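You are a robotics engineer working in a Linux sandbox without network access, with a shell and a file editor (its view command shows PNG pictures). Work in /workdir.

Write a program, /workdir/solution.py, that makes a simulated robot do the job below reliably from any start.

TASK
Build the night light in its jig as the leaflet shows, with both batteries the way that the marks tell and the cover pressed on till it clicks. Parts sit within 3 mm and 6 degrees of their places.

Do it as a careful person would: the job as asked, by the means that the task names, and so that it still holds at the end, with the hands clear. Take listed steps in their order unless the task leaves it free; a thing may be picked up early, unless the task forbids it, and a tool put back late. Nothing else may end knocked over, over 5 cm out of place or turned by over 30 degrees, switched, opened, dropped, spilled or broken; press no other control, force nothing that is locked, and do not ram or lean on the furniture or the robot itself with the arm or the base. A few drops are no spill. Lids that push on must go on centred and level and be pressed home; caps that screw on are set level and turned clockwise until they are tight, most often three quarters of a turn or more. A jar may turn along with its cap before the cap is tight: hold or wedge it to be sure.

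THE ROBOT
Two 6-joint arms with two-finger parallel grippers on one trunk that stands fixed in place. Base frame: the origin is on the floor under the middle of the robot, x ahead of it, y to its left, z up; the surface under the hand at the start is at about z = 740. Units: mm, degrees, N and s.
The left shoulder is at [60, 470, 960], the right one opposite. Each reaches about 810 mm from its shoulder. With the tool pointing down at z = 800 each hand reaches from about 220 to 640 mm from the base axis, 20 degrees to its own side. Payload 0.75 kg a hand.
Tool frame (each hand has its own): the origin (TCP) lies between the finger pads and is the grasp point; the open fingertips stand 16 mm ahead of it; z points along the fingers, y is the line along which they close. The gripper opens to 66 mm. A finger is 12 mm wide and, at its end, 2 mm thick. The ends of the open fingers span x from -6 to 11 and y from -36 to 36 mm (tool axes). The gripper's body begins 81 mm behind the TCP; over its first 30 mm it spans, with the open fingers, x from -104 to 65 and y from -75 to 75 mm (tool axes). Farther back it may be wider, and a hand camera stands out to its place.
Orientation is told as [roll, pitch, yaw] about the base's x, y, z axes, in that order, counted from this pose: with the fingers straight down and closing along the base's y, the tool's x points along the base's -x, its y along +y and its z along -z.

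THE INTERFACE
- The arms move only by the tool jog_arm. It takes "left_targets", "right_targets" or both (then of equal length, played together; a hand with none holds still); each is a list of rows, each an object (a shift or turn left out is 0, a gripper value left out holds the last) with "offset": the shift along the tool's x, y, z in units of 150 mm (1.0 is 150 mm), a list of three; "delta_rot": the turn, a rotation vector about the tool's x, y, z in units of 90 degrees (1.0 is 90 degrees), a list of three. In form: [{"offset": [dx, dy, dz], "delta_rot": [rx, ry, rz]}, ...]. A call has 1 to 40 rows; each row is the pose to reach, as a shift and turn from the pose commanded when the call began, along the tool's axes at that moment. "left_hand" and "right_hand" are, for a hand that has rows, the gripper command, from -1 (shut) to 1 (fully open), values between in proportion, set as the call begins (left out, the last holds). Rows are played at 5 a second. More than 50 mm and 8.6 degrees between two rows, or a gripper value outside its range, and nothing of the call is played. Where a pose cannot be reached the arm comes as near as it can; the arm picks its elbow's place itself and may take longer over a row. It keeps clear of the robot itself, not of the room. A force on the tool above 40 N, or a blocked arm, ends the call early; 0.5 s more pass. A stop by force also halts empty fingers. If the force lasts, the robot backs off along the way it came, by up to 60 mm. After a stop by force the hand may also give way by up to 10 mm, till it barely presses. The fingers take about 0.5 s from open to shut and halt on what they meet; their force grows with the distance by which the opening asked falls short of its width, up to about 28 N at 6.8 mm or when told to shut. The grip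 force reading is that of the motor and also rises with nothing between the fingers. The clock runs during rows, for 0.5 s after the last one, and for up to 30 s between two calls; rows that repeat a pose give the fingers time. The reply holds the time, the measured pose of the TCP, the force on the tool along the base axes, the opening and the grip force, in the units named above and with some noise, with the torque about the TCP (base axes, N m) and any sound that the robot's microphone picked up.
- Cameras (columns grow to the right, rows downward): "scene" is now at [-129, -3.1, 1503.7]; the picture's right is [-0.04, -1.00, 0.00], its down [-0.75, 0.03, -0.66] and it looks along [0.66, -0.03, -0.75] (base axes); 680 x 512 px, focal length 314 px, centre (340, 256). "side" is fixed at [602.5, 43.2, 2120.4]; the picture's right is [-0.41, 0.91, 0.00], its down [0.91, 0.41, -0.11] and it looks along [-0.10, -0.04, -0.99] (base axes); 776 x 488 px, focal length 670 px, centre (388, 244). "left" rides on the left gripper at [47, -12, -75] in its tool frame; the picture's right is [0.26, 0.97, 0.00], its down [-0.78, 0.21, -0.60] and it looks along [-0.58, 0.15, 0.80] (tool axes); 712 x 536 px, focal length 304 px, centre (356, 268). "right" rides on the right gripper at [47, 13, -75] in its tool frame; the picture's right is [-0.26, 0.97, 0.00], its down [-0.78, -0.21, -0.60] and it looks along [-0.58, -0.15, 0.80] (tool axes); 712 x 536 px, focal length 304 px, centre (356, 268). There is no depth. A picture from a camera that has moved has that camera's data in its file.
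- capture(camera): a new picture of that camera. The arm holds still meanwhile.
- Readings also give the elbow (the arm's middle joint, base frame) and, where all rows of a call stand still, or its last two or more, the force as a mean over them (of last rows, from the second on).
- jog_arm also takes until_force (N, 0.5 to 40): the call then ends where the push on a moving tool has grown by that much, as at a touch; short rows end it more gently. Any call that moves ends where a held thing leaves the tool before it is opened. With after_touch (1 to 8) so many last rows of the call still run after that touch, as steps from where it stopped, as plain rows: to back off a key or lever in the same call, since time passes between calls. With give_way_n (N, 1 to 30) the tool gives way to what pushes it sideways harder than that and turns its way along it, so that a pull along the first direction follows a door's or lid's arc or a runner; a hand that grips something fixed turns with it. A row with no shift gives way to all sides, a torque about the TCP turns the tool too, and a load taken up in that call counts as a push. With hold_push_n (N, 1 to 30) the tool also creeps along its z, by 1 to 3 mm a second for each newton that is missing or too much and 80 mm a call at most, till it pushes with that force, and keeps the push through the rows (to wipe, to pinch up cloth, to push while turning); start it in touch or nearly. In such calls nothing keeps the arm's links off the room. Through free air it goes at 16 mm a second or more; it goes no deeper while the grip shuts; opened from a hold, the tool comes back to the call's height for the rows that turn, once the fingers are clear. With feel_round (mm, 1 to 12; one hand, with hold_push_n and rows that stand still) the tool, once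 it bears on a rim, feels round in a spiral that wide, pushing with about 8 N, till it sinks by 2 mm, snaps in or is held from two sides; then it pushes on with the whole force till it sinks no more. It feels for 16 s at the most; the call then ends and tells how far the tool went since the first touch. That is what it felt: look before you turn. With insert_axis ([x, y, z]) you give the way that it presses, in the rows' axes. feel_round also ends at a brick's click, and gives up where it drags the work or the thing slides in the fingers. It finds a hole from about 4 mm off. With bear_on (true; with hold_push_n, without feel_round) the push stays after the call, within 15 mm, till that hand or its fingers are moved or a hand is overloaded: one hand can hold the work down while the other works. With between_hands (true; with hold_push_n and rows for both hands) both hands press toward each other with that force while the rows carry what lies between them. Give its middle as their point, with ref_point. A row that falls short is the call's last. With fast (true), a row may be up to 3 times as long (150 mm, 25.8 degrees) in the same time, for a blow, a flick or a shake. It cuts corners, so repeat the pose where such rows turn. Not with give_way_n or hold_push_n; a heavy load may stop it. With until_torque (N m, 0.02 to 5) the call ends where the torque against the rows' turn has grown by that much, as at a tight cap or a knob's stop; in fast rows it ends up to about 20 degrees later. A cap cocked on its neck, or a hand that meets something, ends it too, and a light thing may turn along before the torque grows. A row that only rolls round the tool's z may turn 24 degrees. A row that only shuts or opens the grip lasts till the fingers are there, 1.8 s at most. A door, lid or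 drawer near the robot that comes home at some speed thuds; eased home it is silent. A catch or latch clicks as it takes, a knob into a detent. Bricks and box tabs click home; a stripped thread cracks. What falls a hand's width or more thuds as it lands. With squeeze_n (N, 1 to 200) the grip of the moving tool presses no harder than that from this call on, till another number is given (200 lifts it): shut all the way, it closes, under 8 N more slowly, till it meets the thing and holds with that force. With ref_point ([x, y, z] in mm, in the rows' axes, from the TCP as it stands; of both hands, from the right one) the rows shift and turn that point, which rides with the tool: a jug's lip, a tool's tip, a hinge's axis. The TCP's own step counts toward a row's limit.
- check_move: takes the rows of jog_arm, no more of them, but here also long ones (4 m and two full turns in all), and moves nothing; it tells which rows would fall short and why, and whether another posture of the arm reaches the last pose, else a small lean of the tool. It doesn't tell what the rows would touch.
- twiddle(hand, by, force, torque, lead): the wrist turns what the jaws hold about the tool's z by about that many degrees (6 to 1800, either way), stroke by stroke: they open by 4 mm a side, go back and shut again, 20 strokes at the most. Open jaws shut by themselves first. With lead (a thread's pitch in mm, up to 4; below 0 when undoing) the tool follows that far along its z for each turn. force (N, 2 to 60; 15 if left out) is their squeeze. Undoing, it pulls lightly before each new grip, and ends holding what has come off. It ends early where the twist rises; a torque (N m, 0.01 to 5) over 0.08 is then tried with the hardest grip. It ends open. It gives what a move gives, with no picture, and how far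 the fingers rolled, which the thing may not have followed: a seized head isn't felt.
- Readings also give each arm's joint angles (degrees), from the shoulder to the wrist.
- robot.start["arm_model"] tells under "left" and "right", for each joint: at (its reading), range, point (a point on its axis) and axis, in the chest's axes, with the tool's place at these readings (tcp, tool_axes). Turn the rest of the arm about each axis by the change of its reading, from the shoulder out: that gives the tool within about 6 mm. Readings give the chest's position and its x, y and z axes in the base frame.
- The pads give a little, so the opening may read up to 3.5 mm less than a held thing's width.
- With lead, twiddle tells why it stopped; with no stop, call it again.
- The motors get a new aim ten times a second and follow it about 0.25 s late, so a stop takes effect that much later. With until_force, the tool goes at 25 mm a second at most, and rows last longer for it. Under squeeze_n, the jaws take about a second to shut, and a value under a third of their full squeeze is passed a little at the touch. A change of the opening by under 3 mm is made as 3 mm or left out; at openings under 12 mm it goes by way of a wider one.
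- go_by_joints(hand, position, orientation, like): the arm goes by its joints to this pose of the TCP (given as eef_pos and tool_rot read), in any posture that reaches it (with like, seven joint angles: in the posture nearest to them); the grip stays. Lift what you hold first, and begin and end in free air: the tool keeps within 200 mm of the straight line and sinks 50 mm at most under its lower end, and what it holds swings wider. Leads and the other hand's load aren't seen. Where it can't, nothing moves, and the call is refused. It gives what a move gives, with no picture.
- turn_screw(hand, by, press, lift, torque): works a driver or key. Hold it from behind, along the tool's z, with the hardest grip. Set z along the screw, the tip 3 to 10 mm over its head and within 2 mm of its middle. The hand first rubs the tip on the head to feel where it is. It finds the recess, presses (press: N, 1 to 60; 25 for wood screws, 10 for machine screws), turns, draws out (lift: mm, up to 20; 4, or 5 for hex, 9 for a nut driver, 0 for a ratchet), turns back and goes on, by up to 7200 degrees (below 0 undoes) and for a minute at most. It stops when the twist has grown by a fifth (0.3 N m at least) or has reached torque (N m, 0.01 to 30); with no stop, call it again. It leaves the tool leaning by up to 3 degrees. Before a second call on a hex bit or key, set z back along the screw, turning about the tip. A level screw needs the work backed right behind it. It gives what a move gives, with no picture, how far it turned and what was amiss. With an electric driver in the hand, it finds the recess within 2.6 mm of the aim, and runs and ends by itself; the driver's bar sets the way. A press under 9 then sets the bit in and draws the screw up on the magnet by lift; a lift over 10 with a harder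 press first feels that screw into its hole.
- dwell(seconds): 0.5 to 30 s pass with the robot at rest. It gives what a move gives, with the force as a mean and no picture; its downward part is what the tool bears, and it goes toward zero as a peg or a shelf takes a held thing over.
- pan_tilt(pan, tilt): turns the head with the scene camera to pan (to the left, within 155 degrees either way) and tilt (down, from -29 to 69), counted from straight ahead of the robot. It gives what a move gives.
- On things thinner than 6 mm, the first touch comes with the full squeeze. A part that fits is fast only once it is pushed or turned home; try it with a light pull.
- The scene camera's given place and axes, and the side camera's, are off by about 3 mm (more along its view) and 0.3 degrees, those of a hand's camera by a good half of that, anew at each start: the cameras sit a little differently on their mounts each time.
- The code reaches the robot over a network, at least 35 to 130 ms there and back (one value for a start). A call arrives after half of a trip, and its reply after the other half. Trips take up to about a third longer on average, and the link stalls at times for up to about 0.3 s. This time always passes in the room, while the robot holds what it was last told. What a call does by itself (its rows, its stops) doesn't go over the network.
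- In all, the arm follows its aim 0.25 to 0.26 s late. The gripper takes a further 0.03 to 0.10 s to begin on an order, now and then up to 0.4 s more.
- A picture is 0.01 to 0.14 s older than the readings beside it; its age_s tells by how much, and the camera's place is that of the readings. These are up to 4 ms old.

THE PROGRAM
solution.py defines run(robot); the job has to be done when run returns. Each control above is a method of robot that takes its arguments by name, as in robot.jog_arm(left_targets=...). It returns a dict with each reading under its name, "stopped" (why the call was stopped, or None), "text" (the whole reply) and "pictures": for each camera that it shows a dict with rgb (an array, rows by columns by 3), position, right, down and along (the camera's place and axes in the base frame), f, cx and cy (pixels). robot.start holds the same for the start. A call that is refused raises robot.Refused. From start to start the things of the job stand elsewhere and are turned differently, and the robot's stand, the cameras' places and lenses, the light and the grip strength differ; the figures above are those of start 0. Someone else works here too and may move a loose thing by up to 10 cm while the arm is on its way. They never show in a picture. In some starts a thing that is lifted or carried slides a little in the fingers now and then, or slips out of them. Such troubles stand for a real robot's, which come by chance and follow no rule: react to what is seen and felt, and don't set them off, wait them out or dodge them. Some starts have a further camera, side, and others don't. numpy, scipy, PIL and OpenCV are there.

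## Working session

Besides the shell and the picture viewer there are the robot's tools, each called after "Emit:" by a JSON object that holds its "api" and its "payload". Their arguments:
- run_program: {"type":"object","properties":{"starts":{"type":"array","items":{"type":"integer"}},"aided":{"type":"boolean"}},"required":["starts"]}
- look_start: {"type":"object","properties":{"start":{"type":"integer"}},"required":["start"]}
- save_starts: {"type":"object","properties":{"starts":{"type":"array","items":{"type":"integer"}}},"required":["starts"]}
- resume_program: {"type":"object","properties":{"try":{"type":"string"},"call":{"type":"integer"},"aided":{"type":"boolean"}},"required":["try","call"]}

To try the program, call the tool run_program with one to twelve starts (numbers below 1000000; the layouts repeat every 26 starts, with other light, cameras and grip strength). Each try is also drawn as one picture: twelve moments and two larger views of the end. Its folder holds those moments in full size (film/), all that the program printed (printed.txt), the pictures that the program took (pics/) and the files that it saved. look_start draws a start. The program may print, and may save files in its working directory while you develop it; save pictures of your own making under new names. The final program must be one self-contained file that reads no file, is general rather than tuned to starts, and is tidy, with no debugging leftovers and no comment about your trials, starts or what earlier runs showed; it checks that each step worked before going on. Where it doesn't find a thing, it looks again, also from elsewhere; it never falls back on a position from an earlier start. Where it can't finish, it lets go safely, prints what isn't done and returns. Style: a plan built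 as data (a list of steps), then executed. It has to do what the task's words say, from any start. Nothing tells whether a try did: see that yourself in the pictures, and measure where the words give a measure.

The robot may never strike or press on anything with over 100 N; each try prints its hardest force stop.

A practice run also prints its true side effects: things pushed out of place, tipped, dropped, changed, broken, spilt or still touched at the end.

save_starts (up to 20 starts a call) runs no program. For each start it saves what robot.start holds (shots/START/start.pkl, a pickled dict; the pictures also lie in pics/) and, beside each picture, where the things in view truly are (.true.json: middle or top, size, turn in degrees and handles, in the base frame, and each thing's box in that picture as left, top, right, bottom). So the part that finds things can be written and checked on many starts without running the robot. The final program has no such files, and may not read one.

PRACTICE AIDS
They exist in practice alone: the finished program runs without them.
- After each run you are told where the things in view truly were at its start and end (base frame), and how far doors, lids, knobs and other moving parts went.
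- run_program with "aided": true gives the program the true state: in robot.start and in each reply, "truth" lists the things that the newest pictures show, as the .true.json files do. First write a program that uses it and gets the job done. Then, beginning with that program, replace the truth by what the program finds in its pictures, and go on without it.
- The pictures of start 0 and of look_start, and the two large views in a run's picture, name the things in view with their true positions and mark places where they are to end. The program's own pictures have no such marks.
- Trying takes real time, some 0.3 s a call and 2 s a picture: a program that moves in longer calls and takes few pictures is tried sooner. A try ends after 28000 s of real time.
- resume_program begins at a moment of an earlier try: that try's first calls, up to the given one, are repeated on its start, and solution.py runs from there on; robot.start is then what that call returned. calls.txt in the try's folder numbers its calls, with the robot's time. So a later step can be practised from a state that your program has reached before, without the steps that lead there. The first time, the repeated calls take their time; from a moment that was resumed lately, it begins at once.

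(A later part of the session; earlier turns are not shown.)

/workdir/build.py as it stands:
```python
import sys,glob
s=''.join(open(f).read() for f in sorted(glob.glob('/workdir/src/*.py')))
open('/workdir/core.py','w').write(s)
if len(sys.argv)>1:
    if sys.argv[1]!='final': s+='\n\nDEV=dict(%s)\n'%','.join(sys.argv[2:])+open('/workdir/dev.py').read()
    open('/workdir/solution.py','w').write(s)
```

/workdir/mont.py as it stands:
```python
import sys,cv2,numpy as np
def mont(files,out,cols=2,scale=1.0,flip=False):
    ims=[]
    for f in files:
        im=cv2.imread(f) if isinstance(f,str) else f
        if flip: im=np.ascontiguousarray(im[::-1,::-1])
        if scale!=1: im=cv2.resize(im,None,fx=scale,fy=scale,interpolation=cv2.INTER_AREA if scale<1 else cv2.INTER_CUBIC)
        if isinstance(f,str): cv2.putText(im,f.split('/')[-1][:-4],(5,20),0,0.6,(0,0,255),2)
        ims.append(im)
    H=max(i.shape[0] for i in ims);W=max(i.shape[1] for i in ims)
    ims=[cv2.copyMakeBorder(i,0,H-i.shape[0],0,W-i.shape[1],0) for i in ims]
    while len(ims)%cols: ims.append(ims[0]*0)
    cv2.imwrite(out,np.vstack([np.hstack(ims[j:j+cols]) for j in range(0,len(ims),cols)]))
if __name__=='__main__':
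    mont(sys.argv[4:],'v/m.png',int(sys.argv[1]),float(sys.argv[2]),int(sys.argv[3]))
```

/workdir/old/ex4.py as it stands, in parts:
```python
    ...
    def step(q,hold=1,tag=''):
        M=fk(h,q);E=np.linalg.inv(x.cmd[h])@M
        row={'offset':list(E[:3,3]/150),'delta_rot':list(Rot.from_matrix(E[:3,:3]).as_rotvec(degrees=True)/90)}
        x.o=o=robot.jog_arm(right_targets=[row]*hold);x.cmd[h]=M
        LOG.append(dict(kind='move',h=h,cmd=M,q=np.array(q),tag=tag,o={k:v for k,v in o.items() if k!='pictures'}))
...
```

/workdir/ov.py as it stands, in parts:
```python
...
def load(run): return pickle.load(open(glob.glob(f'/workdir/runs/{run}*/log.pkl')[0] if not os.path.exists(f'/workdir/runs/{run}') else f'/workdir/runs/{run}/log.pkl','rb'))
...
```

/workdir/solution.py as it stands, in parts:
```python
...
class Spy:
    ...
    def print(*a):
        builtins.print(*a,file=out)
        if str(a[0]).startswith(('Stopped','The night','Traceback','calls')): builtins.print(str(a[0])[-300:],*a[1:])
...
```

```bash
cd /workdir && cat src/c_vision.py
```

```text
# ---------------------------------------------------------------- seeing

def tone(rgb):
    """Brightness and two hue values of white-balanced colours."""
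    total = np.maximum(rgb.sum(-1), 0) + 0.25
    red, green, blue = np.moveaxis(rgb, -1, 0)
    return np.stack([np.log(total), (red - green) / total, (green - blue) / total], -1)


TONES = tone(np.array([colour for colour, _, _ in PAINTS.values()]))
PALE = np.isin(list(PAINTS), ("table", "white", "metal", "unknown"))
SPREADS = np.array([(light, hue, hue) for _, light, hue in PAINTS.values()])


def mismatch(tones, paint):
    return np.sum(((tones - TONES[paint]) / SPREADS[paint]) ** 2, -1)


def table_white(rgb):
    """The colour of the brighter part of the table, which fills much of every picture."""
    pixels = rgb[::4, ::4].reshape(-1, 3).astype(float)
    pixels = pixels[pixels.sum(1) > np.percentile(pixels.sum(1), 55)]
    grey = np.ptp(pixels, axis=1) / pixels.max(1)
    return np.percentile(pixels[grey <= np.percentile(grey, 60)], 60, axis=0)


class View:
    """A picture with its lens; all geometry here is in the camera's frame."""

    def __init__(self, picture, white=None):
        self.pose = frame(picture["position"], Rotation.from_matrix(
            np.c_[picture["right"], picture["down"], picture["along"]]).as_matrix())
        self.f, self.centre = picture["f"], np.array([picture["cx"], picture["cy"]]) - 0.5
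        self.white = table_white(picture["rgb"]) if white is None else white
        self.rgb = cv2.GaussianBlur((picture["rgb"] / self.white).astype(np.float32), (0, 0), 0.6)
        self.size = np.array(self.rgb.shape[1::-1])

    def project(self, points):
        return self.centre + self.f * points[..., :2] / np.maximum(points[..., 2:], 1e-3)

    def rays(self, pixels):
        flat = (pixels - self.centre) / self.f
        return unit(np.concatenate([flat, np.ones_like(flat[..., :1])], -1))

    def inside(self, pixels, margin=3):
        return np.all((pixels > margin) & (pixels < self.size - 1 - margin), -1)

    def colours(self, pixels):
        grid = pixels.astype(np.float32).reshape(-1, pixels.shape[-2], 2)
        found = cv2.remap(self.rgb, grid, None, cv2.INTER_LINEAR, borderMode=cv2.BORDER_REPLICATE)
        return found.reshape(pixels.shape[:-1] + (3,))

    def trace(self, solids, pose, others, spacing=4.0):
        """Points on the visible edges of a shape, with their normals and the paints on both sides."""
        eye = inv(pose)[:3, 3]
        ends = np.vstack([solid.edges[solid.outline(eye)] for solid in solids if solid.traced])
        seen = apply(pose, ends)
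        length = np.linalg.norm(ends[:, 1] - ends[:, 0], axis=1) * self.f / np.maximum(seen[..., 2].mean(1), 60)
        counts = np.clip(np.round(length / spacing), 1, 120).astype(int)
        edge = np.repeat(np.arange(len(ends)), counts)
        share = (np.arange(len(edge)) - (np.cumsum(counts) - counts)[edge] + 0.5) / counts[edge]
        along = ends[edge, 1] - ends[edge, 0]
        points = ends[edge, 0] + share[:, None] * along
        seen = apply(pose, points)
        pixels = self.project(seen)
        tangent = self.project(apply(pose, points + 1e-3 * along)) - pixels
        weight = np.minimum(np.linalg.norm(tangent, axis=1) * 1e3 / counts[edge] / spacing, 1)
        keep = (seen[:, 2] > 15) & self.inside(pixels, 4) & (weight > 0.15)
        points, seen, pixels, weight = points[keep], seen[keep], pixels[keep], weight[keep]
        normals = unit(tangent[keep] @ [[0, 1], [-1, 0]])
        probes = pixels + np.array([0, -0.4, 0.4, -1.8, 1.8])[:, None, None] * normals
        depth, paint = cast([(solids, pose)] + others, np.zeros(3), self.rays(probes).reshape(-1, 3))
        depth, paint = depth.reshape(5, -1), paint.reshape(5, -1)
        keep = (depth[0] > np.linalg.norm(seen, axis=1) - 0.5) & (paint[1] != paint[2])
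        keep &= (paint[1] == paint[3]) & (paint[2] == paint[4])
        if solids[0].paint != PAINT["finger"]:
            keep &= np.all(paint != PAINT["finger"], 0)
        return points[keep], pixels[keep], normals[keep], paint[1:3, keep], weight[keep]

    def search(self, pixels, normals, paints, reach):
        """Along each normal, the offset of the best edge between the two paints, and its merit."""
        pace = 0.5 if reach < 12 else 1.0
        side, slope = int(2 / pace), int(1 / pace)
        steps = np.arange(-round(reach / pace) - side, round(reach / pace) + side + 1) * pace
        line = pixels[:, None] + steps[:, None] * normals[:, None]
        tangent = (normals @ [[0, 1], [-1, 0]])[:, None]
        profile = sum(self.colours(line + k * tangent) for k in (-1, 0, 1)) / 3
        change = np.linalg.norm(np.roll(profile, -slope, 1) - np.roll(profile, slope, 1), axis=2)
        tones = tone(profile)
        before, after = tones[:, :-2 * side], tones[:, 2 * side:]
        first, second = paints[0][:, None], paints[1][:, None]
        misfit = [np.minimum(mismatch(here, paint), np.where(paint == PAINT["table"], 4, 99))
                  + 2 * (paint == PAINT["unknown"]) for here, paint in ((before, first), (after, second))]
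        wanted = unit((TONES[second] - TONES[first]) * [1, 6, 6])
        agree = np.sum(unit((after - before) * [1, 6, 6]) * wanted, -1)
        agree = np.where((first == PAINT["unknown"]) | (second == PAINT["unknown"]), 1, np.clip(agree + 0.3, 0, 1))
        lower, middle, upper = (change[:, side + k:len(steps) - side + k] for k in (-1, 0, 1))
        merit = (middle >= lower) * (middle > upper) * middle ** 2 / (middle ** 2 + 0.1 ** 2)
        merit *= agree * np.exp(-(misfit[0] + misfit[1]) / 10) * self.inside(line[:, side:-side], 1)
        best = np.arange(len(pixels)), np.argmax(merit * np.exp(-(steps[side:-side] / reach) ** 2), 1)
        bend = np.minimum(lower[best] - 2 * middle[best] + upper[best], -1e-6)
        shift = np.clip(0.5 * (lower[best] - upper[best]) / bend, -0.5, 0.5)
        return steps[side:-side][best[1]] + pace * shift, merit[best]


class Fit:
    """The pose of a shape in a picture, drawn from a guess toward the edges that are seen.

    share tells how much of its clear outline was found and count at how many points; expected is that
    outline's length in points. knowledge and pull are the normal equations of the edges alone.
    """

    def __init__(self, view, solids, guess, doubt, others, start, leeway):
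        """doubt is the guess's covariance, as a twist in the shape's frame; the search from start takes leeway of it."""
        self.pose, self.share, self.count, self.expected, self.surprise = start, 0.0, 0.0, 0.0, 0.0
        trust = np.linalg.inv(doubt)
        for reach in self.reaches(view, solids, leeway ** 2 * doubt):
            points, pixels, normals, paints, weight = view.trace(solids, self.pose, others, 4 + reach / 6)
            if len(points) < 6:
                self.share = self.count = 0.0
                return
            offsets, merit = view.search(pixels, normals, paints, reach)
            targets = pixels + offsets[:, None] * normals
            for width in np.array([0.6, 0.4, 0.25, 0.2]) * reach:
                seen = apply(self.pose, points)
                error = np.sum((targets - view.project(seen)) * normals, 1)
                slopes = self.slopes(view, points, normals)
                worth = weight * merit / (1 + (error / max(width, 0.7)) ** 2) ** 2 / (0.8 + reach / 8) ** 2
                self.knowledge, pull = slopes.T * worth @ slopes, slopes.T @ (worth * error)
                step = np.linalg.solve(self.knowledge + trust, pull - trust @ to_twist(inv(guess) @ self.pose))
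                self.pose, self.pull = self.pose @ from_twist(step), pull - self.knowledge @ step
            clear = weight * ~(PALE[paints[0]] & PALE[paints[1]])
            self.count, self.expected = np.sum(clear * (np.abs(error) < 1.2) * (merit > 0.15)), clear.sum()
            self.share = self.count / max(self.expected, 1)
        moved = to_twist(inv(guess) @ self.pose)
        self.surprise = np.sqrt(moved @ trust @ moved)

    @property
    def merit(self):
        return self.count - (self.expected - self.count) - self.surprise ** 2

    def slopes(self, view, points, normals):
        """How far each point moves along its normal in the picture, for a twist of the shape."""
        seen = apply(self.pose, points)
        depth = np.maximum(seen[:, 2:], 30)
        shift = np.c_[normals, -np.sum(normals * seen[:, :2], 1) / depth[:, 0]] * view.f / depth @ self.pose[:3, :3]
        return np.c_[shift, np.radians(np.cross(points, shift))]

    def reaches(self, view, solids, doubt):
        """Search widths in pixels, from what the doubt allows down to a narrow one."""
        corners = np.vstack([solid.corners for solid in solids if solid.traced])
        corners = corners[view.inside(view.project(apply(self.pose, corners)), -80)]
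        if not len(corners):
            return []
        slopes = np.vstack([self.slopes(view, corners, np.tile(way, (len(corners), 1))) for way in np.eye(2)])
        widest = np.clip(2.5 * np.sqrt(np.percentile(np.sum(slopes @ doubt * slopes, 1), 80)), 6, 60)
        return np.geomspace(widest, 3, int(np.log(widest / 3) / 0.45) + 2)


def hunt(view, camera, kind, hidden):
    """The places of a kind of thing on the table, the likeliest first.

    hidden marks the pixels that show something else and so tell nothing.
    """
    x0, x1, y0, y1 = WORK_AREA
    xs, ys = np.arange(x0, x1, kind.pitch), np.arange(y0, y1, kind.pitch)
    centres, back = grid(xs, ys, TABLE_TOP + kind.level), inv(camera)
    blur = kind.blur * view.f * max(-camera[2, 2], 0.6) / (camera[2, 3] - TABLE_TOP)
    tones = tone(cv2.GaussianBlur(view.rgb, (0, 0), blur) if blur else view.rgb)
    misfits = {paint: np.pad(np.where(hidden, 0.5, np.clip(mismatch(tones, PAINT[paint]) / 8 - 0.25, 0, 1)), 1,
                             constant_values=0.5) for paint, _, _ in kind.signs}

    def misfit(paint, present, points):
        pixels = np.clip(np.round(view.project(apply(back, points))) + 1, 0, view.size + 1).astype(int)
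        found = misfits[paint][pixels[..., 1], pixels[..., 0]]
        return found if present else 1 - found

    paint, present, points = kind.signs[0]
    near = (misfit(paint, present, centres + points[:, 2].mean() * Z) < 0.4).reshape(len(xs), -1).astype(np.uint8)
    span = 2 * int(np.linalg.norm(points[:, :2], axis=1).min() / kind.pitch) + 5
    centres = centres[cv2.dilate(near, np.ones((span, span), np.uint8)).ravel() > 0]
    weights = [1.0] + [1 / (len(kind.signs) - 1)] * (len(kind.signs) - 1)
    costs = np.array([sum(weight / 2 * misfit(paint, present, centres[:, None] + apply(swing(2, yaw), points)).mean(1)
                          for weight, (paint, present, points) in zip(weights, kind.signs)) for yaw in kind.yaws])
    places = []
    while len(places) < 3 and costs.size and costs.min() < 0.42:
        yaw, best = np.unravel_index(np.argmin(costs), costs.shape)
        nearby = np.linalg.norm(centres - centres[best], axis=1) < 20
        turned = (np.array(kind.yaws) - kind.yaws[yaw] + 90) % 180 - 90
        same_way = np.abs((np.array(kind.yaws) - kind.yaws[yaw] + 180) % 360 - 180) < (181 if kind.two_ended else 30)
        weight = np.maximum(costs[yaw, best] + 0.03 - costs[:, nearby], 0) * (same_way & (np.abs(turned) < 30))[:, None]
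        weight /= weight.sum()
        places.append(placed(*weight.sum(0) @ centres[nearby], kind.yaws[yaw] + weight.sum(1) @ turned))
        costs[:, nearby] = 1
    return places
```

```bash
cd /workdir && python build.py final && cp -r src old/src_045 && python -c "import solution"
```

```text
(no output)
```

Emit:
{"api": "run_program", "payload": {"starts": [2002,2003,2004,2005,2006,2007,2008,2009,2010,2011,2012,2013], "aided": false}}

```text
start 2002: the program ran to its end; ended at 466 s after 280 calls; force stops 0; side effects: none; picture: runs/045_start2002/film.png
truly, at the start (base frame, mm): light bar middle [550.0, 260.0, 759.0], turned -90.0 degrees; meadow pane middle [485.0, -250.0, 776.0], turned -90.0 degrees; mountain pane middle [550.0, -250.0, 795.0], turned -90.0 degrees; sun pane middle [615.0, -250.0, 814.0], turned -90.0 degrees; battery middle [443.0, 81.0, 747.0], turned 162.0 degrees; battery middle [453.0, 10.0, 747.0], turned -8.0 degrees; wooden cover middle [620.0, 260.0, 769.0], turned -89.0 degrees; night light chassis middle [540.0, 0.0, 764.0], turned -90.0 degrees
truly, at the end (base frame, mm): light bar middle [540.0, -1.0, 777.0], turned -90.0 degrees; meadow pane middle [528.0, -1.0, 815.0], turned -90.0 degrees; mountain pane middle [541.0, 0.0, 834.0], turned -90.0 degrees; sun pane middle [552.0, 0.0, 852.0], turned -90.0 degrees; battery middle [540.0, 29.0, 766.0], turned -90.0 degrees; battery middle [540.0, -29.0, 766.0], turned -89.0 degrees; wooden cover middle [540.0, 0.0, 775.0], turned -90.0 degrees
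The night light is built.

start 2003: the program ran to its end; ended at 548 s after 316 calls; force stops 0; side effects: none; picture: runs/045_start2003/film.png
truly, at the start (base frame, mm): light bar middle [550.0, 160.0, 759.0], turned -90.0 degrees; meadow pane middle [485.0, -350.0, 776.0], turned -90.0 degrees; mountain pane middle [550.0, -350.0, 795.0], turned -90.0 degrees; sun pane middle [615.0, -350.0, 814.0], turned -90.0 degrees; battery middle [414.0, -134.0, 747.0], turned -63.0 degrees; battery middle [402.0, -203.0, 747.0], turned 13.0 degrees; wooden cover middle [643.0, -107.0, 761.0], turned 98.0 degrees; night light chassis middle [540.0, -100.0, 764.0], turned -90.0 degrees
truly, at the end (base frame, mm): light bar middle [540.0, -100.0, 777.0], turned -90.0 degrees; meadow pane middle [528.0, -100.0, 815.0], turned -90.0 degrees; mountain pane middle [540.0, -100.0, 834.0], turned -90.0 degrees; sun pane middle [552.0, -99.0, 852.0], turned -90.0 degrees; battery middle [540.0, -71.0, 765.0], turned -90.0 degrees; battery middle [540.0, -129.0, 765.0], turned -90.0 degrees; wooden cover middle [540.0, -100.0, 775.0], turned 90.0 degrees
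The night light is built.

start 2004: the program ran to its end; ended at 555 s after 316 calls; force stops 0; side effects: none; picture: runs/045_start2004/film.png
truly, at the start (base frame, mm): light bar middle [550.0, 260.0, 759.0], turned -90.0 degrees; meadow pane middle [485.0, -250.0, 776.0], turned -90.0 degrees; mountain pane middle [550.0, -250.0, 795.0], turned -90.0 degrees; sun pane middle [615.0, -250.0, 814.0], turned -90.0 degrees; battery middle [532.0, 146.0, 747.0], turned 170.0 degrees; battery middle [478.0, 407.0, 747.0], turned -132.0 degrees; wooden cover middle [654.0, 302.0, 769.0], turned -111.0 degrees; night light chassis middle [540.0, 0.0, 764.0], turned -90.0 degrees
truly, at the end (base frame, mm): light bar middle [540.0, 1.0, 777.0], turned -90.0 degrees; meadow pane middle [528.0, 0.0, 815.0], turned -90.0 degrees; mountain pane middle [540.0, 1.0, 834.0], turned -90.0 degrees; sun pane middle [552.0, 0.0, 852.0], turned -90.0 degrees; battery middle [540.0, -29.0, 766.0], turned -90.0 degrees; battery middle [540.0, 29.0, 765.0], turned -90.0 degrees; wooden cover middle [540.0, 0.0, 775.0], turned -90.0 degrees
The night light is built.

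start 2005: the program ran to its end; ended at 618 s after 343 calls; force stops 0; side effects: none; picture: runs/045_start2005/film.png
truly, at the start (base frame, mm): light bar middle [550.0, 160.0, 759.0], turned -90.0 degrees; meadow pane middle [485.0, -350.0, 776.0], turned -90.0 degrees; mountain pane middle [550.0, -350.0, 795.0], turned -90.0 degrees; sun pane middle [615.0, -350.0, 814.0], turned -90.0 degrees; battery middle [423.0, 218.0, 752.0], turned -3.0 degrees; battery middle [365.0, -81.0, 747.0], turned 43.0 degrees; wooden cover middle [680.0, 274.0, 765.0], turned -27.0 degrees; night light chassis middle [540.0, -100.0, 764.0], turned -90.0 degrees
truly, at the end (base frame, mm): light bar middle [540.0, -100.0, 777.0], turned -90.0 degrees; meadow pane middle [529.0, -100.0, 815.0], turned -90.0 degrees; mountain pane middle [540.0, -100.0, 834.0], turned -90.0 degrees; sun pane middle [553.0, -100.0, 852.0], turned -90.0 degrees; battery middle [541.0, -71.0, 765.0], turned -90.0 degrees; battery middle [541.0, -129.0, 765.0], turned -90.0 degrees; wooden cover middle [540.0, -100.0, 775.0], turned 90.0 degrees
The night light is built.

start 2006: the program ran to its end; ended at 558 s after 331 calls; force stops 0; side effects: none; picture: runs/045_start2006/film.png
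truly, at the start (base frame, mm): light bar middle [550.0, 260.0, 759.0], turned -90.0 degrees; meadow pane middle [485.0, -250.0, 776.0], turned -90.0 degrees; mountain pane middle [550.0, -250.0, 795.0], turned -90.0 degrees; sun pane middle [615.0, -250.0, 814.0], turned -90.0 degrees; battery middle [406.0, 96.0, 747.0], turned 153.0 degrees; battery middle [681.0, 96.0, 747.0], turned 64.0 degrees; wooden cover middle [620.0, 260.0, 769.0], turned -90.0 degrees; night light chassis middle [540.0, 0.0, 764.0], turned -90.0 degrees
truly, at the end (base frame, mm): light bar middle [539.0, 0.0, 777.0], turned -90.0 degrees; meadow pane middle [528.0, 1.0, 815.0], turned -90.0 degrees; mountain pane middle [540.0, 1.0, 834.0], turned -90.0 degrees; sun pane middle [552.0, 1.0, 852.0], turned -90.0 degrees; battery middle [540.0, 29.0, 765.0], turned -89.0 degrees; battery middle [540.0, -29.0, 766.0], turned -91.0 degrees; wooden cover middle [540.0, 0.0, 775.0], turned 90.0 degrees
The night light is built.

start 2007: the program ran to its end; ended at 575 s after 321 calls; force stops 0; side effects: none; picture: runs/045_start2007/film.png
truly, at the start (base frame, mm): light bar middle [550.0, 160.0, 759.0], turned -90.0 degrees; meadow pane middle [485.0, -350.0, 776.0], turned -90.0 degrees; mountain pane middle [550.0, -350.0, 795.0], turned -90.0 degrees; sun pane middle [615.0, -350.0, 814.0], turned -90.0 degrees; battery middle [406.0, -64.0, 747.0], turned 127.0 degrees; battery middle [362.0, 58.0, 747.0], turned -51.0 degrees; wooden cover middle [711.0, 208.0, 766.0], turned 144.0 degrees; night light chassis middle [540.0, -100.0, 764.0], turned -90.0 degrees
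truly, at the end (base frame, mm): light bar middle [539.0, -99.0, 777.0], turned -90.0 degrees; meadow pane middle [528.0, -99.0, 815.0], turned -90.0 degrees; mountain pane middle [539.0, -99.0, 834.0], turned -90.0 degrees; sun pane middle [551.0, -100.0, 852.0], turned -90.0 degrees; battery middle [540.0, -129.0, 765.0], turned -90.0 degrees; battery middle [540.0, -71.0, 765.0], turned -90.0 degrees; wooden cover middle [539.0, -100.0, 775.0], turned -90.0 degrees
The night light is built.

start 2008: the program ran to its end; ended at 581 s after 348 calls; force stops 1, the hardest at 40 N; side effects: none; picture: runs/045_start2008/film.png
truly, at the start (base frame, mm): light bar middle [600.0, 260.0, 759.0], turned -90.0 degrees; meadow pane middle [535.0, -250.0, 776.0], turned -90.0 degrees; mountain pane middle [600.0, -250.0, 795.0], turned -90.0 degrees; sun pane middle [665.0, -250.0, 814.0], turned -90.0 degrees; battery middle [453.0, 90.0, 747.0], turned 44.0 degrees; battery middle [473.0, -106.0, 747.0], turned 133.0 degrees; wooden cover middle [670.0, 260.0, 769.0], turned -90.0 degrees; night light chassis middle [590.0, 0.0, 764.0], turned -90.0 degrees
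truly, at the end (base frame, mm): light bar middle [589.0, 0.0, 777.0], turned -90.0 degrees; meadow pane middle [578.0, 0.0, 815.0], turned -90.0 degrees; mountain pane middle [590.0, 0.0, 834.0], turned -90.0 degrees; sun pane middle [602.0, 1.0, 852.0], turned -90.0 degrees; battery middle [590.0, 29.0, 765.0], turned -91.0 degrees; battery middle [590.0, -29.0, 765.0], turned -90.0 degrees; wooden cover middle [590.0, 0.0, 775.0], turned -90.0 degrees
The night light is built.

start 2009: the program ran to its end; ended at 577 s after 318 calls; force stops 0; side effects: none; picture: runs/045_start2009/film.png
truly, at the start (base frame, mm): light bar middle [550.0, 160.0, 759.0], turned -90.0 degrees; meadow pane middle [485.0, -350.0, 776.0], turned -90.0 degrees; mountain pane middle [550.0, -350.0, 795.0], turned -90.0 degrees; sun pane middle [615.0, -350.0, 814.0], turned -90.0 degrees; battery middle [372.0, -186.0, 747.0], turned -10.0 degrees; battery middle [477.0, -41.0, 747.0], turned 113.0 degrees; wooden cover middle [386.0, 92.0, 766.0], turned -25.0 degrees; night light chassis middle [540.0, -100.0, 764.0], turned -90.0 degrees
truly, at the end (base frame, mm): light bar middle [540.0, -99.0, 777.0], turned -90.0 degrees; meadow pane middle [528.0, -99.0, 815.0], turned -90.0 degrees; mountain pane middle [540.0, -99.0, 834.0], turned -90.0 degrees; sun pane middle [552.0, -99.0, 852.0], turned -90.0 degrees; battery middle [540.0, -129.0, 765.0], turned -90.0 degrees; battery middle [540.0, -71.0, 765.0], turned -90.0 degrees; wooden cover middle [540.0, -100.0, 775.0], turned 90.0 degrees
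The night light is built.

start 2010: the program ran to its end; ended at 760 s after 409 calls; force stops 0; side effects: none; picture: runs/045_start2010/film.png
truly, at the start (base frame, mm): light bar middle [600.0, 210.0, 759.0], turned -90.0 degrees; meadow pane middle [535.0, -300.0, 776.0], turned -90.0 degrees; mountain pane middle [600.0, -300.0, 795.0], turned -90.0 degrees; sun pane middle [665.0, -300.0, 814.0], turned -90.0 degrees; battery middle [412.0, 53.0, 747.0], turned 42.0 degrees; battery middle [437.0, -106.0, 747.0], turned 114.0 degrees; wooden cover middle [470.0, 224.0, 767.0], turned -81.0 degrees; night light chassis middle [590.0, -50.0, 764.0], turned -90.0 degrees
truly, at the end (base frame, mm): light bar middle [590.0, -49.0, 777.0], turned -90.0 degrees; meadow pane middle [577.0, -50.0, 815.0], turned -90.0 degrees; mountain pane middle [590.0, -50.0, 834.0], turned -90.0 degrees; sun pane middle [600.0, -49.0, 852.0], turned -90.0 degrees; battery middle [590.0, -21.0, 766.0], turned -90.0 degrees; battery middle [590.0, -79.0, 766.0], turned -90.0 degrees; wooden cover middle [590.0, -50.0, 775.0], turned 90.0 degrees
The night light is built.

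start 2011: the program ran to its end; ended at 521 s after 313 calls; force stops 0; side effects: none; picture: runs/045_start2011/film.png
truly, at the start (base frame, mm): light bar middle [550.0, 260.0, 759.0], turned -90.0 degrees; meadow pane middle [485.0, -250.0, 776.0], turned -90.0 degrees; mountain pane middle [550.0, -250.0, 795.0], turned -90.0 degrees; sun pane middle [615.0, -250.0, 814.0], turned -90.0 degrees; battery middle [422.0, 299.0, 752.0], turned -12.0 degrees; battery middle [449.0, -38.0, 747.0], turned 36.0 degrees; wooden cover middle [666.0, 341.0, 766.0], turned 100.0 degrees; night light chassis middle [540.0, 0.0, 764.0], turned -90.0 degrees
truly, at the end (base frame, mm): light bar middle [540.0, 1.0, 778.0], turned -90.0 degrees; meadow pane middle [528.0, 0.0, 815.0], turned -90.0 degrees; mountain pane middle [540.0, 1.0, 834.0], turned -90.0 degrees; sun pane middle [552.0, 1.0, 852.0], turned -90.0 degrees; battery middle [540.0, 29.0, 765.0], turned -89.0 degrees; battery middle [540.0, -29.0, 766.0], turned -90.0 degrees; wooden cover middle [540.0, 0.0, 775.0], turned 90.0 degrees
The night light is built.

start 2012: the program ran to its end; ended at 581 s after 318 calls; force stops 0; side effects: none; picture: runs/045_start2012/film.png
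truly, at the start (base frame, mm): light bar middle [550.0, 260.0, 759.0], turned -90.0 degrees; meadow pane middle [485.0, -250.0, 776.0], turned -90.0 degrees; mountain pane middle [550.0, -250.0, 795.0], turned -90.0 degrees; sun pane middle [615.0, -250.0, 814.0], turned -90.0 degrees; battery middle [442.0, 35.0, 747.0], turned 23.0 degrees; battery middle [420.0, 221.0, 752.0], turned -5.0 degrees; wooden cover middle [618.0, 288.0, 769.0], turned 96.0 degrees; night light chassis middle [540.0, 0.0, 764.0], turned -90.0 degrees; leaflet middle [796.0, 56.0, 873.0], turned -92.0 degrees
truly, at the end (base frame, mm): light bar middle [540.0, 0.0, 777.0], turned -90.0 degrees; meadow pane middle [529.0, 0.0, 815.0], turned -90.0 degrees; mountain pane middle [541.0, 0.0, 834.0], turned -90.0 degrees; sun pane middle [553.0, 1.0, 852.0], turned -90.0 degrees; battery middle [540.0, -29.0, 765.0], turned -89.0 degrees; battery middle [540.0, 29.0, 765.0], turned -90.0 degrees; wooden cover middle [540.0, 0.0, 775.0], turned 90.0 degrees
The night light is built.

start 2013: the program ran to its end; ended at 586 s after 337 calls; force stops 0; side effects: none; picture: runs/045_start2013/film.png
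truly, at the start (base frame, mm): light bar middle [550.0, 260.0, 759.0], turned -90.0 degrees; meadow pane middle [485.0, -250.0, 776.0], turned -90.0 degrees; mountain pane middle [550.0, -250.0, 795.0], turned -90.0 degrees; sun pane middle [615.0, -250.0, 814.0], turned -90.0 degrees; battery middle [385.0, 226.0, 747.0], turned 133.0 degrees; battery middle [487.0, -14.0, 747.0], turned 94.0 degrees; wooden cover middle [404.0, 104.0, 766.0], turned 43.0 degrees; night light chassis middle [540.0, 0.0, 764.0], turned -90.0 degrees
truly, at the end (base frame, mm): light bar middle [539.0, -1.0, 777.0], turned -90.0 degrees; meadow pane middle [527.0, -1.0, 815.0], turned -90.0 degrees; mountain pane middle [540.0, 0.0, 834.0], turned -90.0 degrees; sun pane middle [552.0, 0.0, 852.0], turned -90.0 degrees; battery middle [540.0, 29.0, 766.0], turned -89.0 degrees; battery middle [540.0, -29.0, 765.0], turned -90.0 degrees; wooden cover middle [540.0, 0.0, 775.0], turned -90.0 degrees
The night light is built.
```

```bash
cd /workdir && cp solution.py old/solution_045.py && python - <<'E'
import glob,re,numpy as np
out=[]
for f in sorted(glob.glob('runs/02[7-9]_*/dev.txt')+glob.glob('runs/034*/dev.txt')+glob.glob('runs/044*/dev.txt')):
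    if '044_start131' in f: continue
    state=''
    for l in open(f):
        l=l.strip()
        if l.startswith('=='): step=l
        if l.startswith('- '): state=l.split()[1]
        m=re.match(r'[~?](\d+) cover (True|False) (.*?) moved.*vs truth \[(.*)\] (\S+)',l)
        if m and state in('locate','pick') and int(step.split()[1])<=7:
            sh=[(float(a),int(b)) for a,b in re.findall(r'([\d.]+) of (\d+)',m[3])]
            d=np.array(m[4].split(),float)
            out.append((max(sh)[0],max(sh)[1],m[2],state,f[5:-8],m[1],np.round(np.linalg.norm(d)),step.split()[1]))
out.sort()
print(len(out))
for o in out[:45]: print(o)
E
grep -E "cover True" runs/044_start131/dev.txt | cut -c1-150 | tail -50
```

```text
478
(0.15, 506, 'False', 'locate', '028_start92', '58', np.float64(87.0), '7')
(0.5, 102, 'False', 'locate', '044_start126', '9', np.float64(4.0), '4')
(0.55, 444, 'False', 'locate', '029_start99', '53', np.float64(123.0), '7')
(0.71, 285, 'True', 'locate', '027_start82', '21', np.float64(7.0), '5')
(0.73, 13, 'True', 'locate', '027_start66', '9', np.float64(6.0), '4')
(0.75, 16, 'True', 'locate', '028_start86', '14', np.float64(8.0), '4')
(0.77, 54, 'True', 'locate', '028_start92', '25', np.float64(12.0), '5')
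(0.78, 72, 'True', 'locate', '028_start89', '26', np.float64(1.0), '5')
(0.79, 120, 'True', 'locate', '028_start93', '14', np.float64(2.0), '4')
(0.8, 601, 'True', 'pick', '034_start108', '24', np.float64(7.0), '5')
(0.8, 602, 'True', 'pick', '027_start82', '24', np.float64(7.0), '5')
(0.8, 606, 'True', 'pick', '034_start108', '25', np.float64(7.0), '5')
(0.81, 570, 'True', 'pick', '027_start82', '23', np.float64(7.0), '5')
(0.81, 605, 'True', 'pick', '027_start82', '25', np.float64(7.0), '5')
(0.82, 13, 'True', 'locate', '034_start118', '9', np.float64(5.0), '4')
(0.82, 84, 'True', 'locate', '027_start37', '26', np.float64(2.0), '5')
(0.82, 622, 'True', 'pick', '034_start108', '23', np.float64(7.0), '5')
(0.83, 22, 'True', 'locate', '029_start90', '9', np.float64(7.0), '4')
(0.84, 22, 'True', 'locate', '027_start64', '9', np.float64(6.0), '4')
(0.84, 82, 'True', 'locate', '027_start85', '9', np.float64(2.0), '4')
(0.84, 425, 'True', 'pick', '027_start84', '57', np.float64(2.0), '7')
(0.84, 437, 'True', 'pick', '027_start84', '58', np.float64(2.0), '7')
(0.84, 651, 'True', 'pick', '028_start88', '56', np.float64(10.0), '7')
(0.85, 433, 'True', 'pick', '028_start84', '57', np.float64(2.0), '7')
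(0.85, 433, 'True', 'pick', '028_start84', '58', np.float64(2.0), '7')
(0.85, 618, 'True', 'pick', '027_start81', '58', np.float64(8.0), '7')
(0.86, 106, 'True', 'locate', '044_start123', '26', np.float64(5.0), '5')
(0.86, 459, 'True', 'pick', '034_start110', '58', np.float64(1.0), '7')
(0.87, 22, 'True', 'locate', '034_start116', '9', np.float64(7.0), '4')
(0.87, 434, 'True', 'pick', '028_start84', '56', np.float64(2.0), '7')
(0.87, 635, 'True', 'pick', '027_start81', '60', np.float64(8.0), '7')
(0.87, 636, 'True', 'pick', '027_start81', '59', np.float64(8.0), '7')
(0.87, 644, 'True', 'pick', '028_start88', '57', np.float64(10.0), '7')
(0.87, 695, 'True', 'pick', '034_start113', '55', np.float64(6.0), '7')
(0.88, 15, 'True', 'locate', '029_start97', '26', np.float64(4.0), '5')
(0.88, 25, 'True', 'locate', '028_start64', '9', np.float64(6.0), '4')
(0.88, 34, 'True', 'locate', '044_start123', '9', np.float64(10.0), '4')
(0.88, 48, 'True', 'locate', '044_start144', '21', np.float64(11.0), '5')
(0.88, 421, 'True', 'locate', '028_start84', '68', np.float64(3.0), '7')
(0.88, 434, 'True', 'pick', '027_start84', '56', np.float64(2.0), '7')
(0.88, 442, 'True', 'locate', '027_start84', '68', np.float64(3.0), '7')
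(0.88, 447, 'True', 'pick', '044_start136', '57', np.float64(3.0), '7')
(0.88, 450, 'True', 'pick', '044_start136', '56', np.float64(3.0), '7')
(0.88, 456, 'True', 'pick', '044_start136', '58', np.float64(3.0), '7')
(0.88, 484, 'True', 'locate', '044_start136', '68', np.float64(2.0), '7')
    ~9 cover True 0.99 of 293 s0.3 moved [-0.1 -1.  -0.5  0.1  0.   0.8] vs truth [ 1.1 -2.2  0.1] 0.1
    ~33 cover True 1.00 of 35 s1.8 moved [-0.3 -0.1  0.8 -0.2 -0.1 -0.1] vs truth [ 1.9 -2.4  0.2] -0.3
    ~52 cover True 1.00 of 548 s1.7 moved [-0.2  0.1 -0.6  0.   0.2 -0.1] vs truth [ 2.4 -2.3  0.1] -0.2
    ~53 cover True 0.98 of 397 s1.5 moved [ 0.5  0.2 -0.1 -0.   0.1  0.1] vs truth [ 2.4 -1.9  0.1] -0.2
    ~54 cover True 0.97 of 415 s0.8 moved [ 0.1 -0.1  0.1 -0.   0.   0. ] vs truth [ 2.5 -1.9  0.1] -0.2
    ~55 cover True 0.99 of 415 s0.9 moved [ 0.   0.1 -0.1  0.  -0.  -0. ] vs truth [ 2.4 -1.9  0.1] -0.2
   search 56 cover True [ 689.4 -275.9  737.2]
    ?57 cover True 0.85 of 48 s0.9 / 0.85 of 47 s0.7 moved [ 0.5  1.  -1.1  0.  -1.5 -0.2] vs truth [ 61.6 -51.4 -11.1] 89.5
   search 72 cover True [ 630.  -227.   727.4]
   search 86 cover True [ 629.4 -225.5  728.3]
    ?89 cover True 0.55 of 472 s2.1 / 0.50 of 522 s1.5 moved [ 4.6  3.6 -5.9 -0.1 -0.2  2.4] vs truth [  0.5  -2.5 -10. ] -0.8
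   search 103 cover True [ 618.2 -224.8  753.8]
   search 116 cover True [ 626.3 -222.9  751.2]
    ?117 cover True 0.49 of 528 s4.5 / 0.73 of 487 s4.8 moved [ -3.   -4.3 -21.7  12.    1.6   0.5] vs truth [ -2.4  -2.4 -19.4] -0.6
    ?119 cover True 0.70 of 522 s1.5 / 0.69 of 482 s3.1 moved [ 0.1  0.4  0.2  0.4 -0.1  0.2] vs truth [ -2.4  -2.3 -19.1] -0.6
    ?120 cover True 0.56 of 267 s2.2 / 0.40 of 405 s4.7 moved [-0.1 -0.7 -0.6  0.4  0.5 -0.2] vs truth [ -2.4  -2.4 -19.5] -0.6
    ?122 cover True 0.50 of 439 s2.4 / 0.82 of 402 s2.3 moved [ 2.7  3.7 -8.  -6.2  0.6 -0.3] vs truth [ -0.5   6.6 -24.4] -0.7
    ?123 cover True 0.59 of 266 s2.3 / 0.43 of 281 s2.7 moved [ 2.1 -3.4 -2.8 -2.8 -1.3  0.5] vs truth [  1.2   5.5 -27.8] -0.5
    ?124 cover True 0.55 of 332 s0.6 / 0.39 of 389 s3.2 moved [-0.  -0.1 -0.2 -0.  -0.1  0. ] vs truth [  1.2   5.5 -27.9] -0.5
    ?125 cover True 0.59 of 333 s0.5 / 0.37 of 389 s3.3 moved [-0.  -0.1 -0.1 -0.1 -0.1  0. ] vs truth [  1.2   5.5 -28.1] -0.6
    ?126 cover True 0.81 of 489 s0.8 / 0.69 of 473 s2.3 moved [-3.  -0.3 -2.1  1.7  0.9  2.3] vs truth [  2.6  -5.2 -31.4] -0.1
   search 130 cover True [ 629.4 -233.3  739.2]
    ?131 cover True 0.61 of 426 s0.2 / 0.61 of 424 s0.2 moved [ 0.1  0.2 -0.4 -0.  -0.1 -0. ] vs truth [  5.5  -7.6 -10.1] -0.0
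   search 136 cover True [ 625.  -225.9  723.5]
    ?137 cover True 0.61 of 448 s0.2 / 0.77 of 404 s3.4 moved [ 0.1 -0.3 -0.5 -0.1  0.2 -0. ] vs truth [  2.5  -9.3 -24.9] -0.1
   search 153 cover True [ 625.8 -217.9  739.7]
    ?156 cover True 0.60 of 451 s4.6 / 0.59 of 510 s3.7 moved [  6.1  -6.6 -17.2 -10.6  -3.5   3.9] vs truth [ -0.3  -4.5 -22.4] -0.6
   search 161 cover True [ 623.  -209.1  719.7]
    ?162 cover True 0.70 of 405 s0.8 / 0.73 of 402 s1.5 moved [ 0.2  0.6 -1.2  1.2 -0.  -0.1] vs truth [  0.4   5.4 -29.8] -0.1
    ?163 cover True 0.60 of 314 s0.9 / 0.57 of 334 s1.1 moved [ 0.1  0.5  0.3  0.6 -0.   0.1] vs truth [  0.4   5.6 -29.5] -0.1
   search 167 cover True [ 621.4 -224.6  720.9]
    ?168 cover True 0.69 of 471 s1.9 / 0.66 of 442 s0.9 moved [ 7.5 -0.8 10.8  2.6  0.1 -0.2] vs truth [  6.2  -2.3 -13.3] -0.4
   search 170 cover True [ 626.4 -210.   717.4]
    ?171 cover True 0.81 of 416 s1.2 / 0.83 of 418 s1.2 moved [-1.   1.5  0.2  2.   0.9 -0.3] vs truth [  2.6   5.3 -30.5] -0.1
    ?172 cover True 0.61 of 433 s1.3 / 0.55 of 431 s1.6 moved [-0.2  0.4  0.6  0.8  0.3 -0. ] vs truth [  2.5   5.4 -30. ] -0.1
    ?173 cover True 0.61 of 447 s0.6 / 0.57 of 448 s1.5 moved [-0.1  0.2  0.2  0.3  0.2 -0. ] vs truth [  2.4   5.4 -29.7] -0.0
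    ?174 cover True 0.62 of 446 s0.3 / 0.57 of 445 s1.6 moved [-0.1  0.2  0.1  0.2  0.1 -0. ] vs truth [  2.3   5.5 -29.6] -0.0
```

```bash
cd /workdir && python ov.py 044_start131 60 73 86 153 lines=0 cols=2 at=cover size=700x500 scale=1.5 key=after 2>&1 | tail -3; python - <<'E'
from ov import *
D=load('044_start131')
for i in (60,73,86,153,200,255):
    l=D['looks'][i];print(i,l['n'],l['side'],[ (t['centre'],t['yaw'],t['tilt'],t['foot_top_z']) for t in l['truth'] if 'cover' in t['name']])
E
```

```text
    at=opts.get('at');at=l['tracked'][-1] if at=='last' else at and next(n for n in e.known() if at in n)
                                                                    ~~~~^^^^^^^^^^^^^^^^^^^^^^^^^^^^^^^^^
StopIteration
60 181 scene [([627.0, -229.0, 768.0], 6.0, 165, [740.0, 795.0])]
73 207 right [([627.0, -229.0, 768.0], 6.0, 165, [740.0, 795.0])]
86 235 right [([627.0, -229.0, 768.0], 6.0, 165, [740.0, 795.0])]
153 387 right [([623.0, -219.0, 769.0], 8.0, 162, [740.0, 798.0])]
200 495 right [([628.0, -230.0, 768.0], 7.0, 90, [740.0, 796.0])]
255 613 right [([628.0, -230.0, 768.0], 7.0, 90, [740.0, 796.0])]
```

View /workdir/v/m.png

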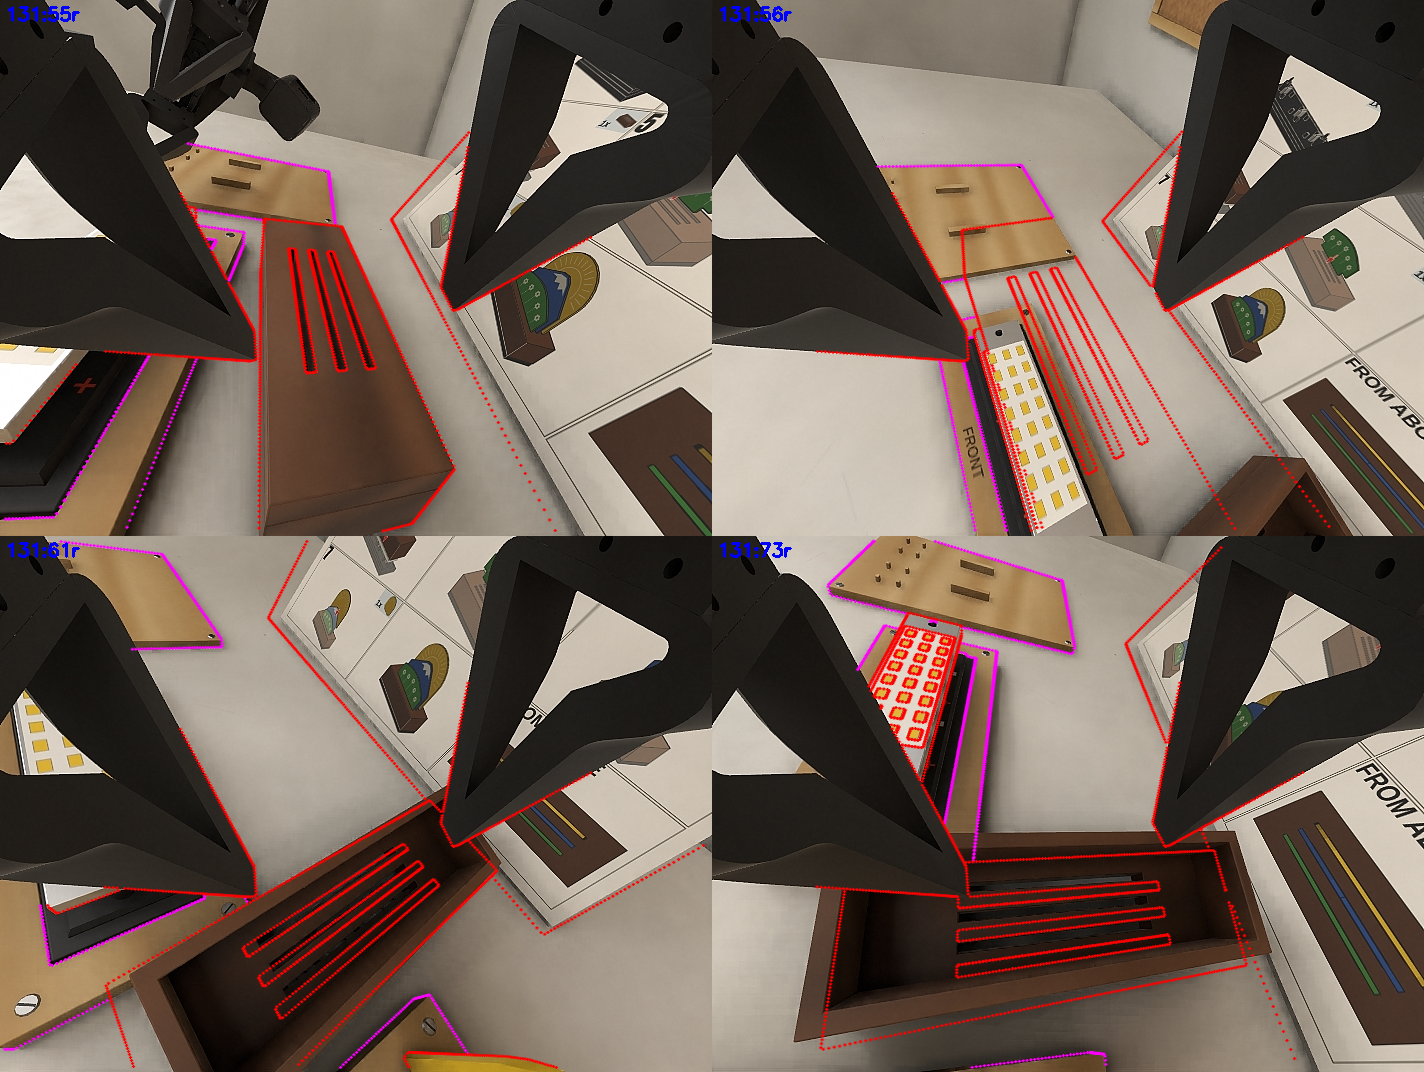

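```bash
cd /workdir && python ov.py 044_start131 73 86 177 178 188 189 lines=0 cols=2 key=before; python - <<'E'
from ov import *
D=load('044_start131');last=None
for i,l in enumerate(D['looks']):
    k=[ (t['centre'],t['yaw'],t['tilt']) for t in l['truth'] or [] if 'cover' in t['name']]
    if k and k!=last: print(i,l['n'],l['side'],k);last=k
E
```

```text
0 6 scene [([643.0, -108.0, 761.0], 98.0, 0)]
56 172 right [([627.0, -229.0, 768.0], 6.0, 165)]
126 329 right [([623.0, -219.0, 769.0], 8.0, 162)]
165 415 right [([624.0, -219.0, 769.0], 8.0, 162)]
166 418 scene [([623.0, -219.0, 769.0], 8.0, 162)]
175 442 right [([627.0, -220.0, 771.0], 7.0, 100)]
176 445 scene [([628.0, -230.0, 768.0], 7.0, 90)]
```

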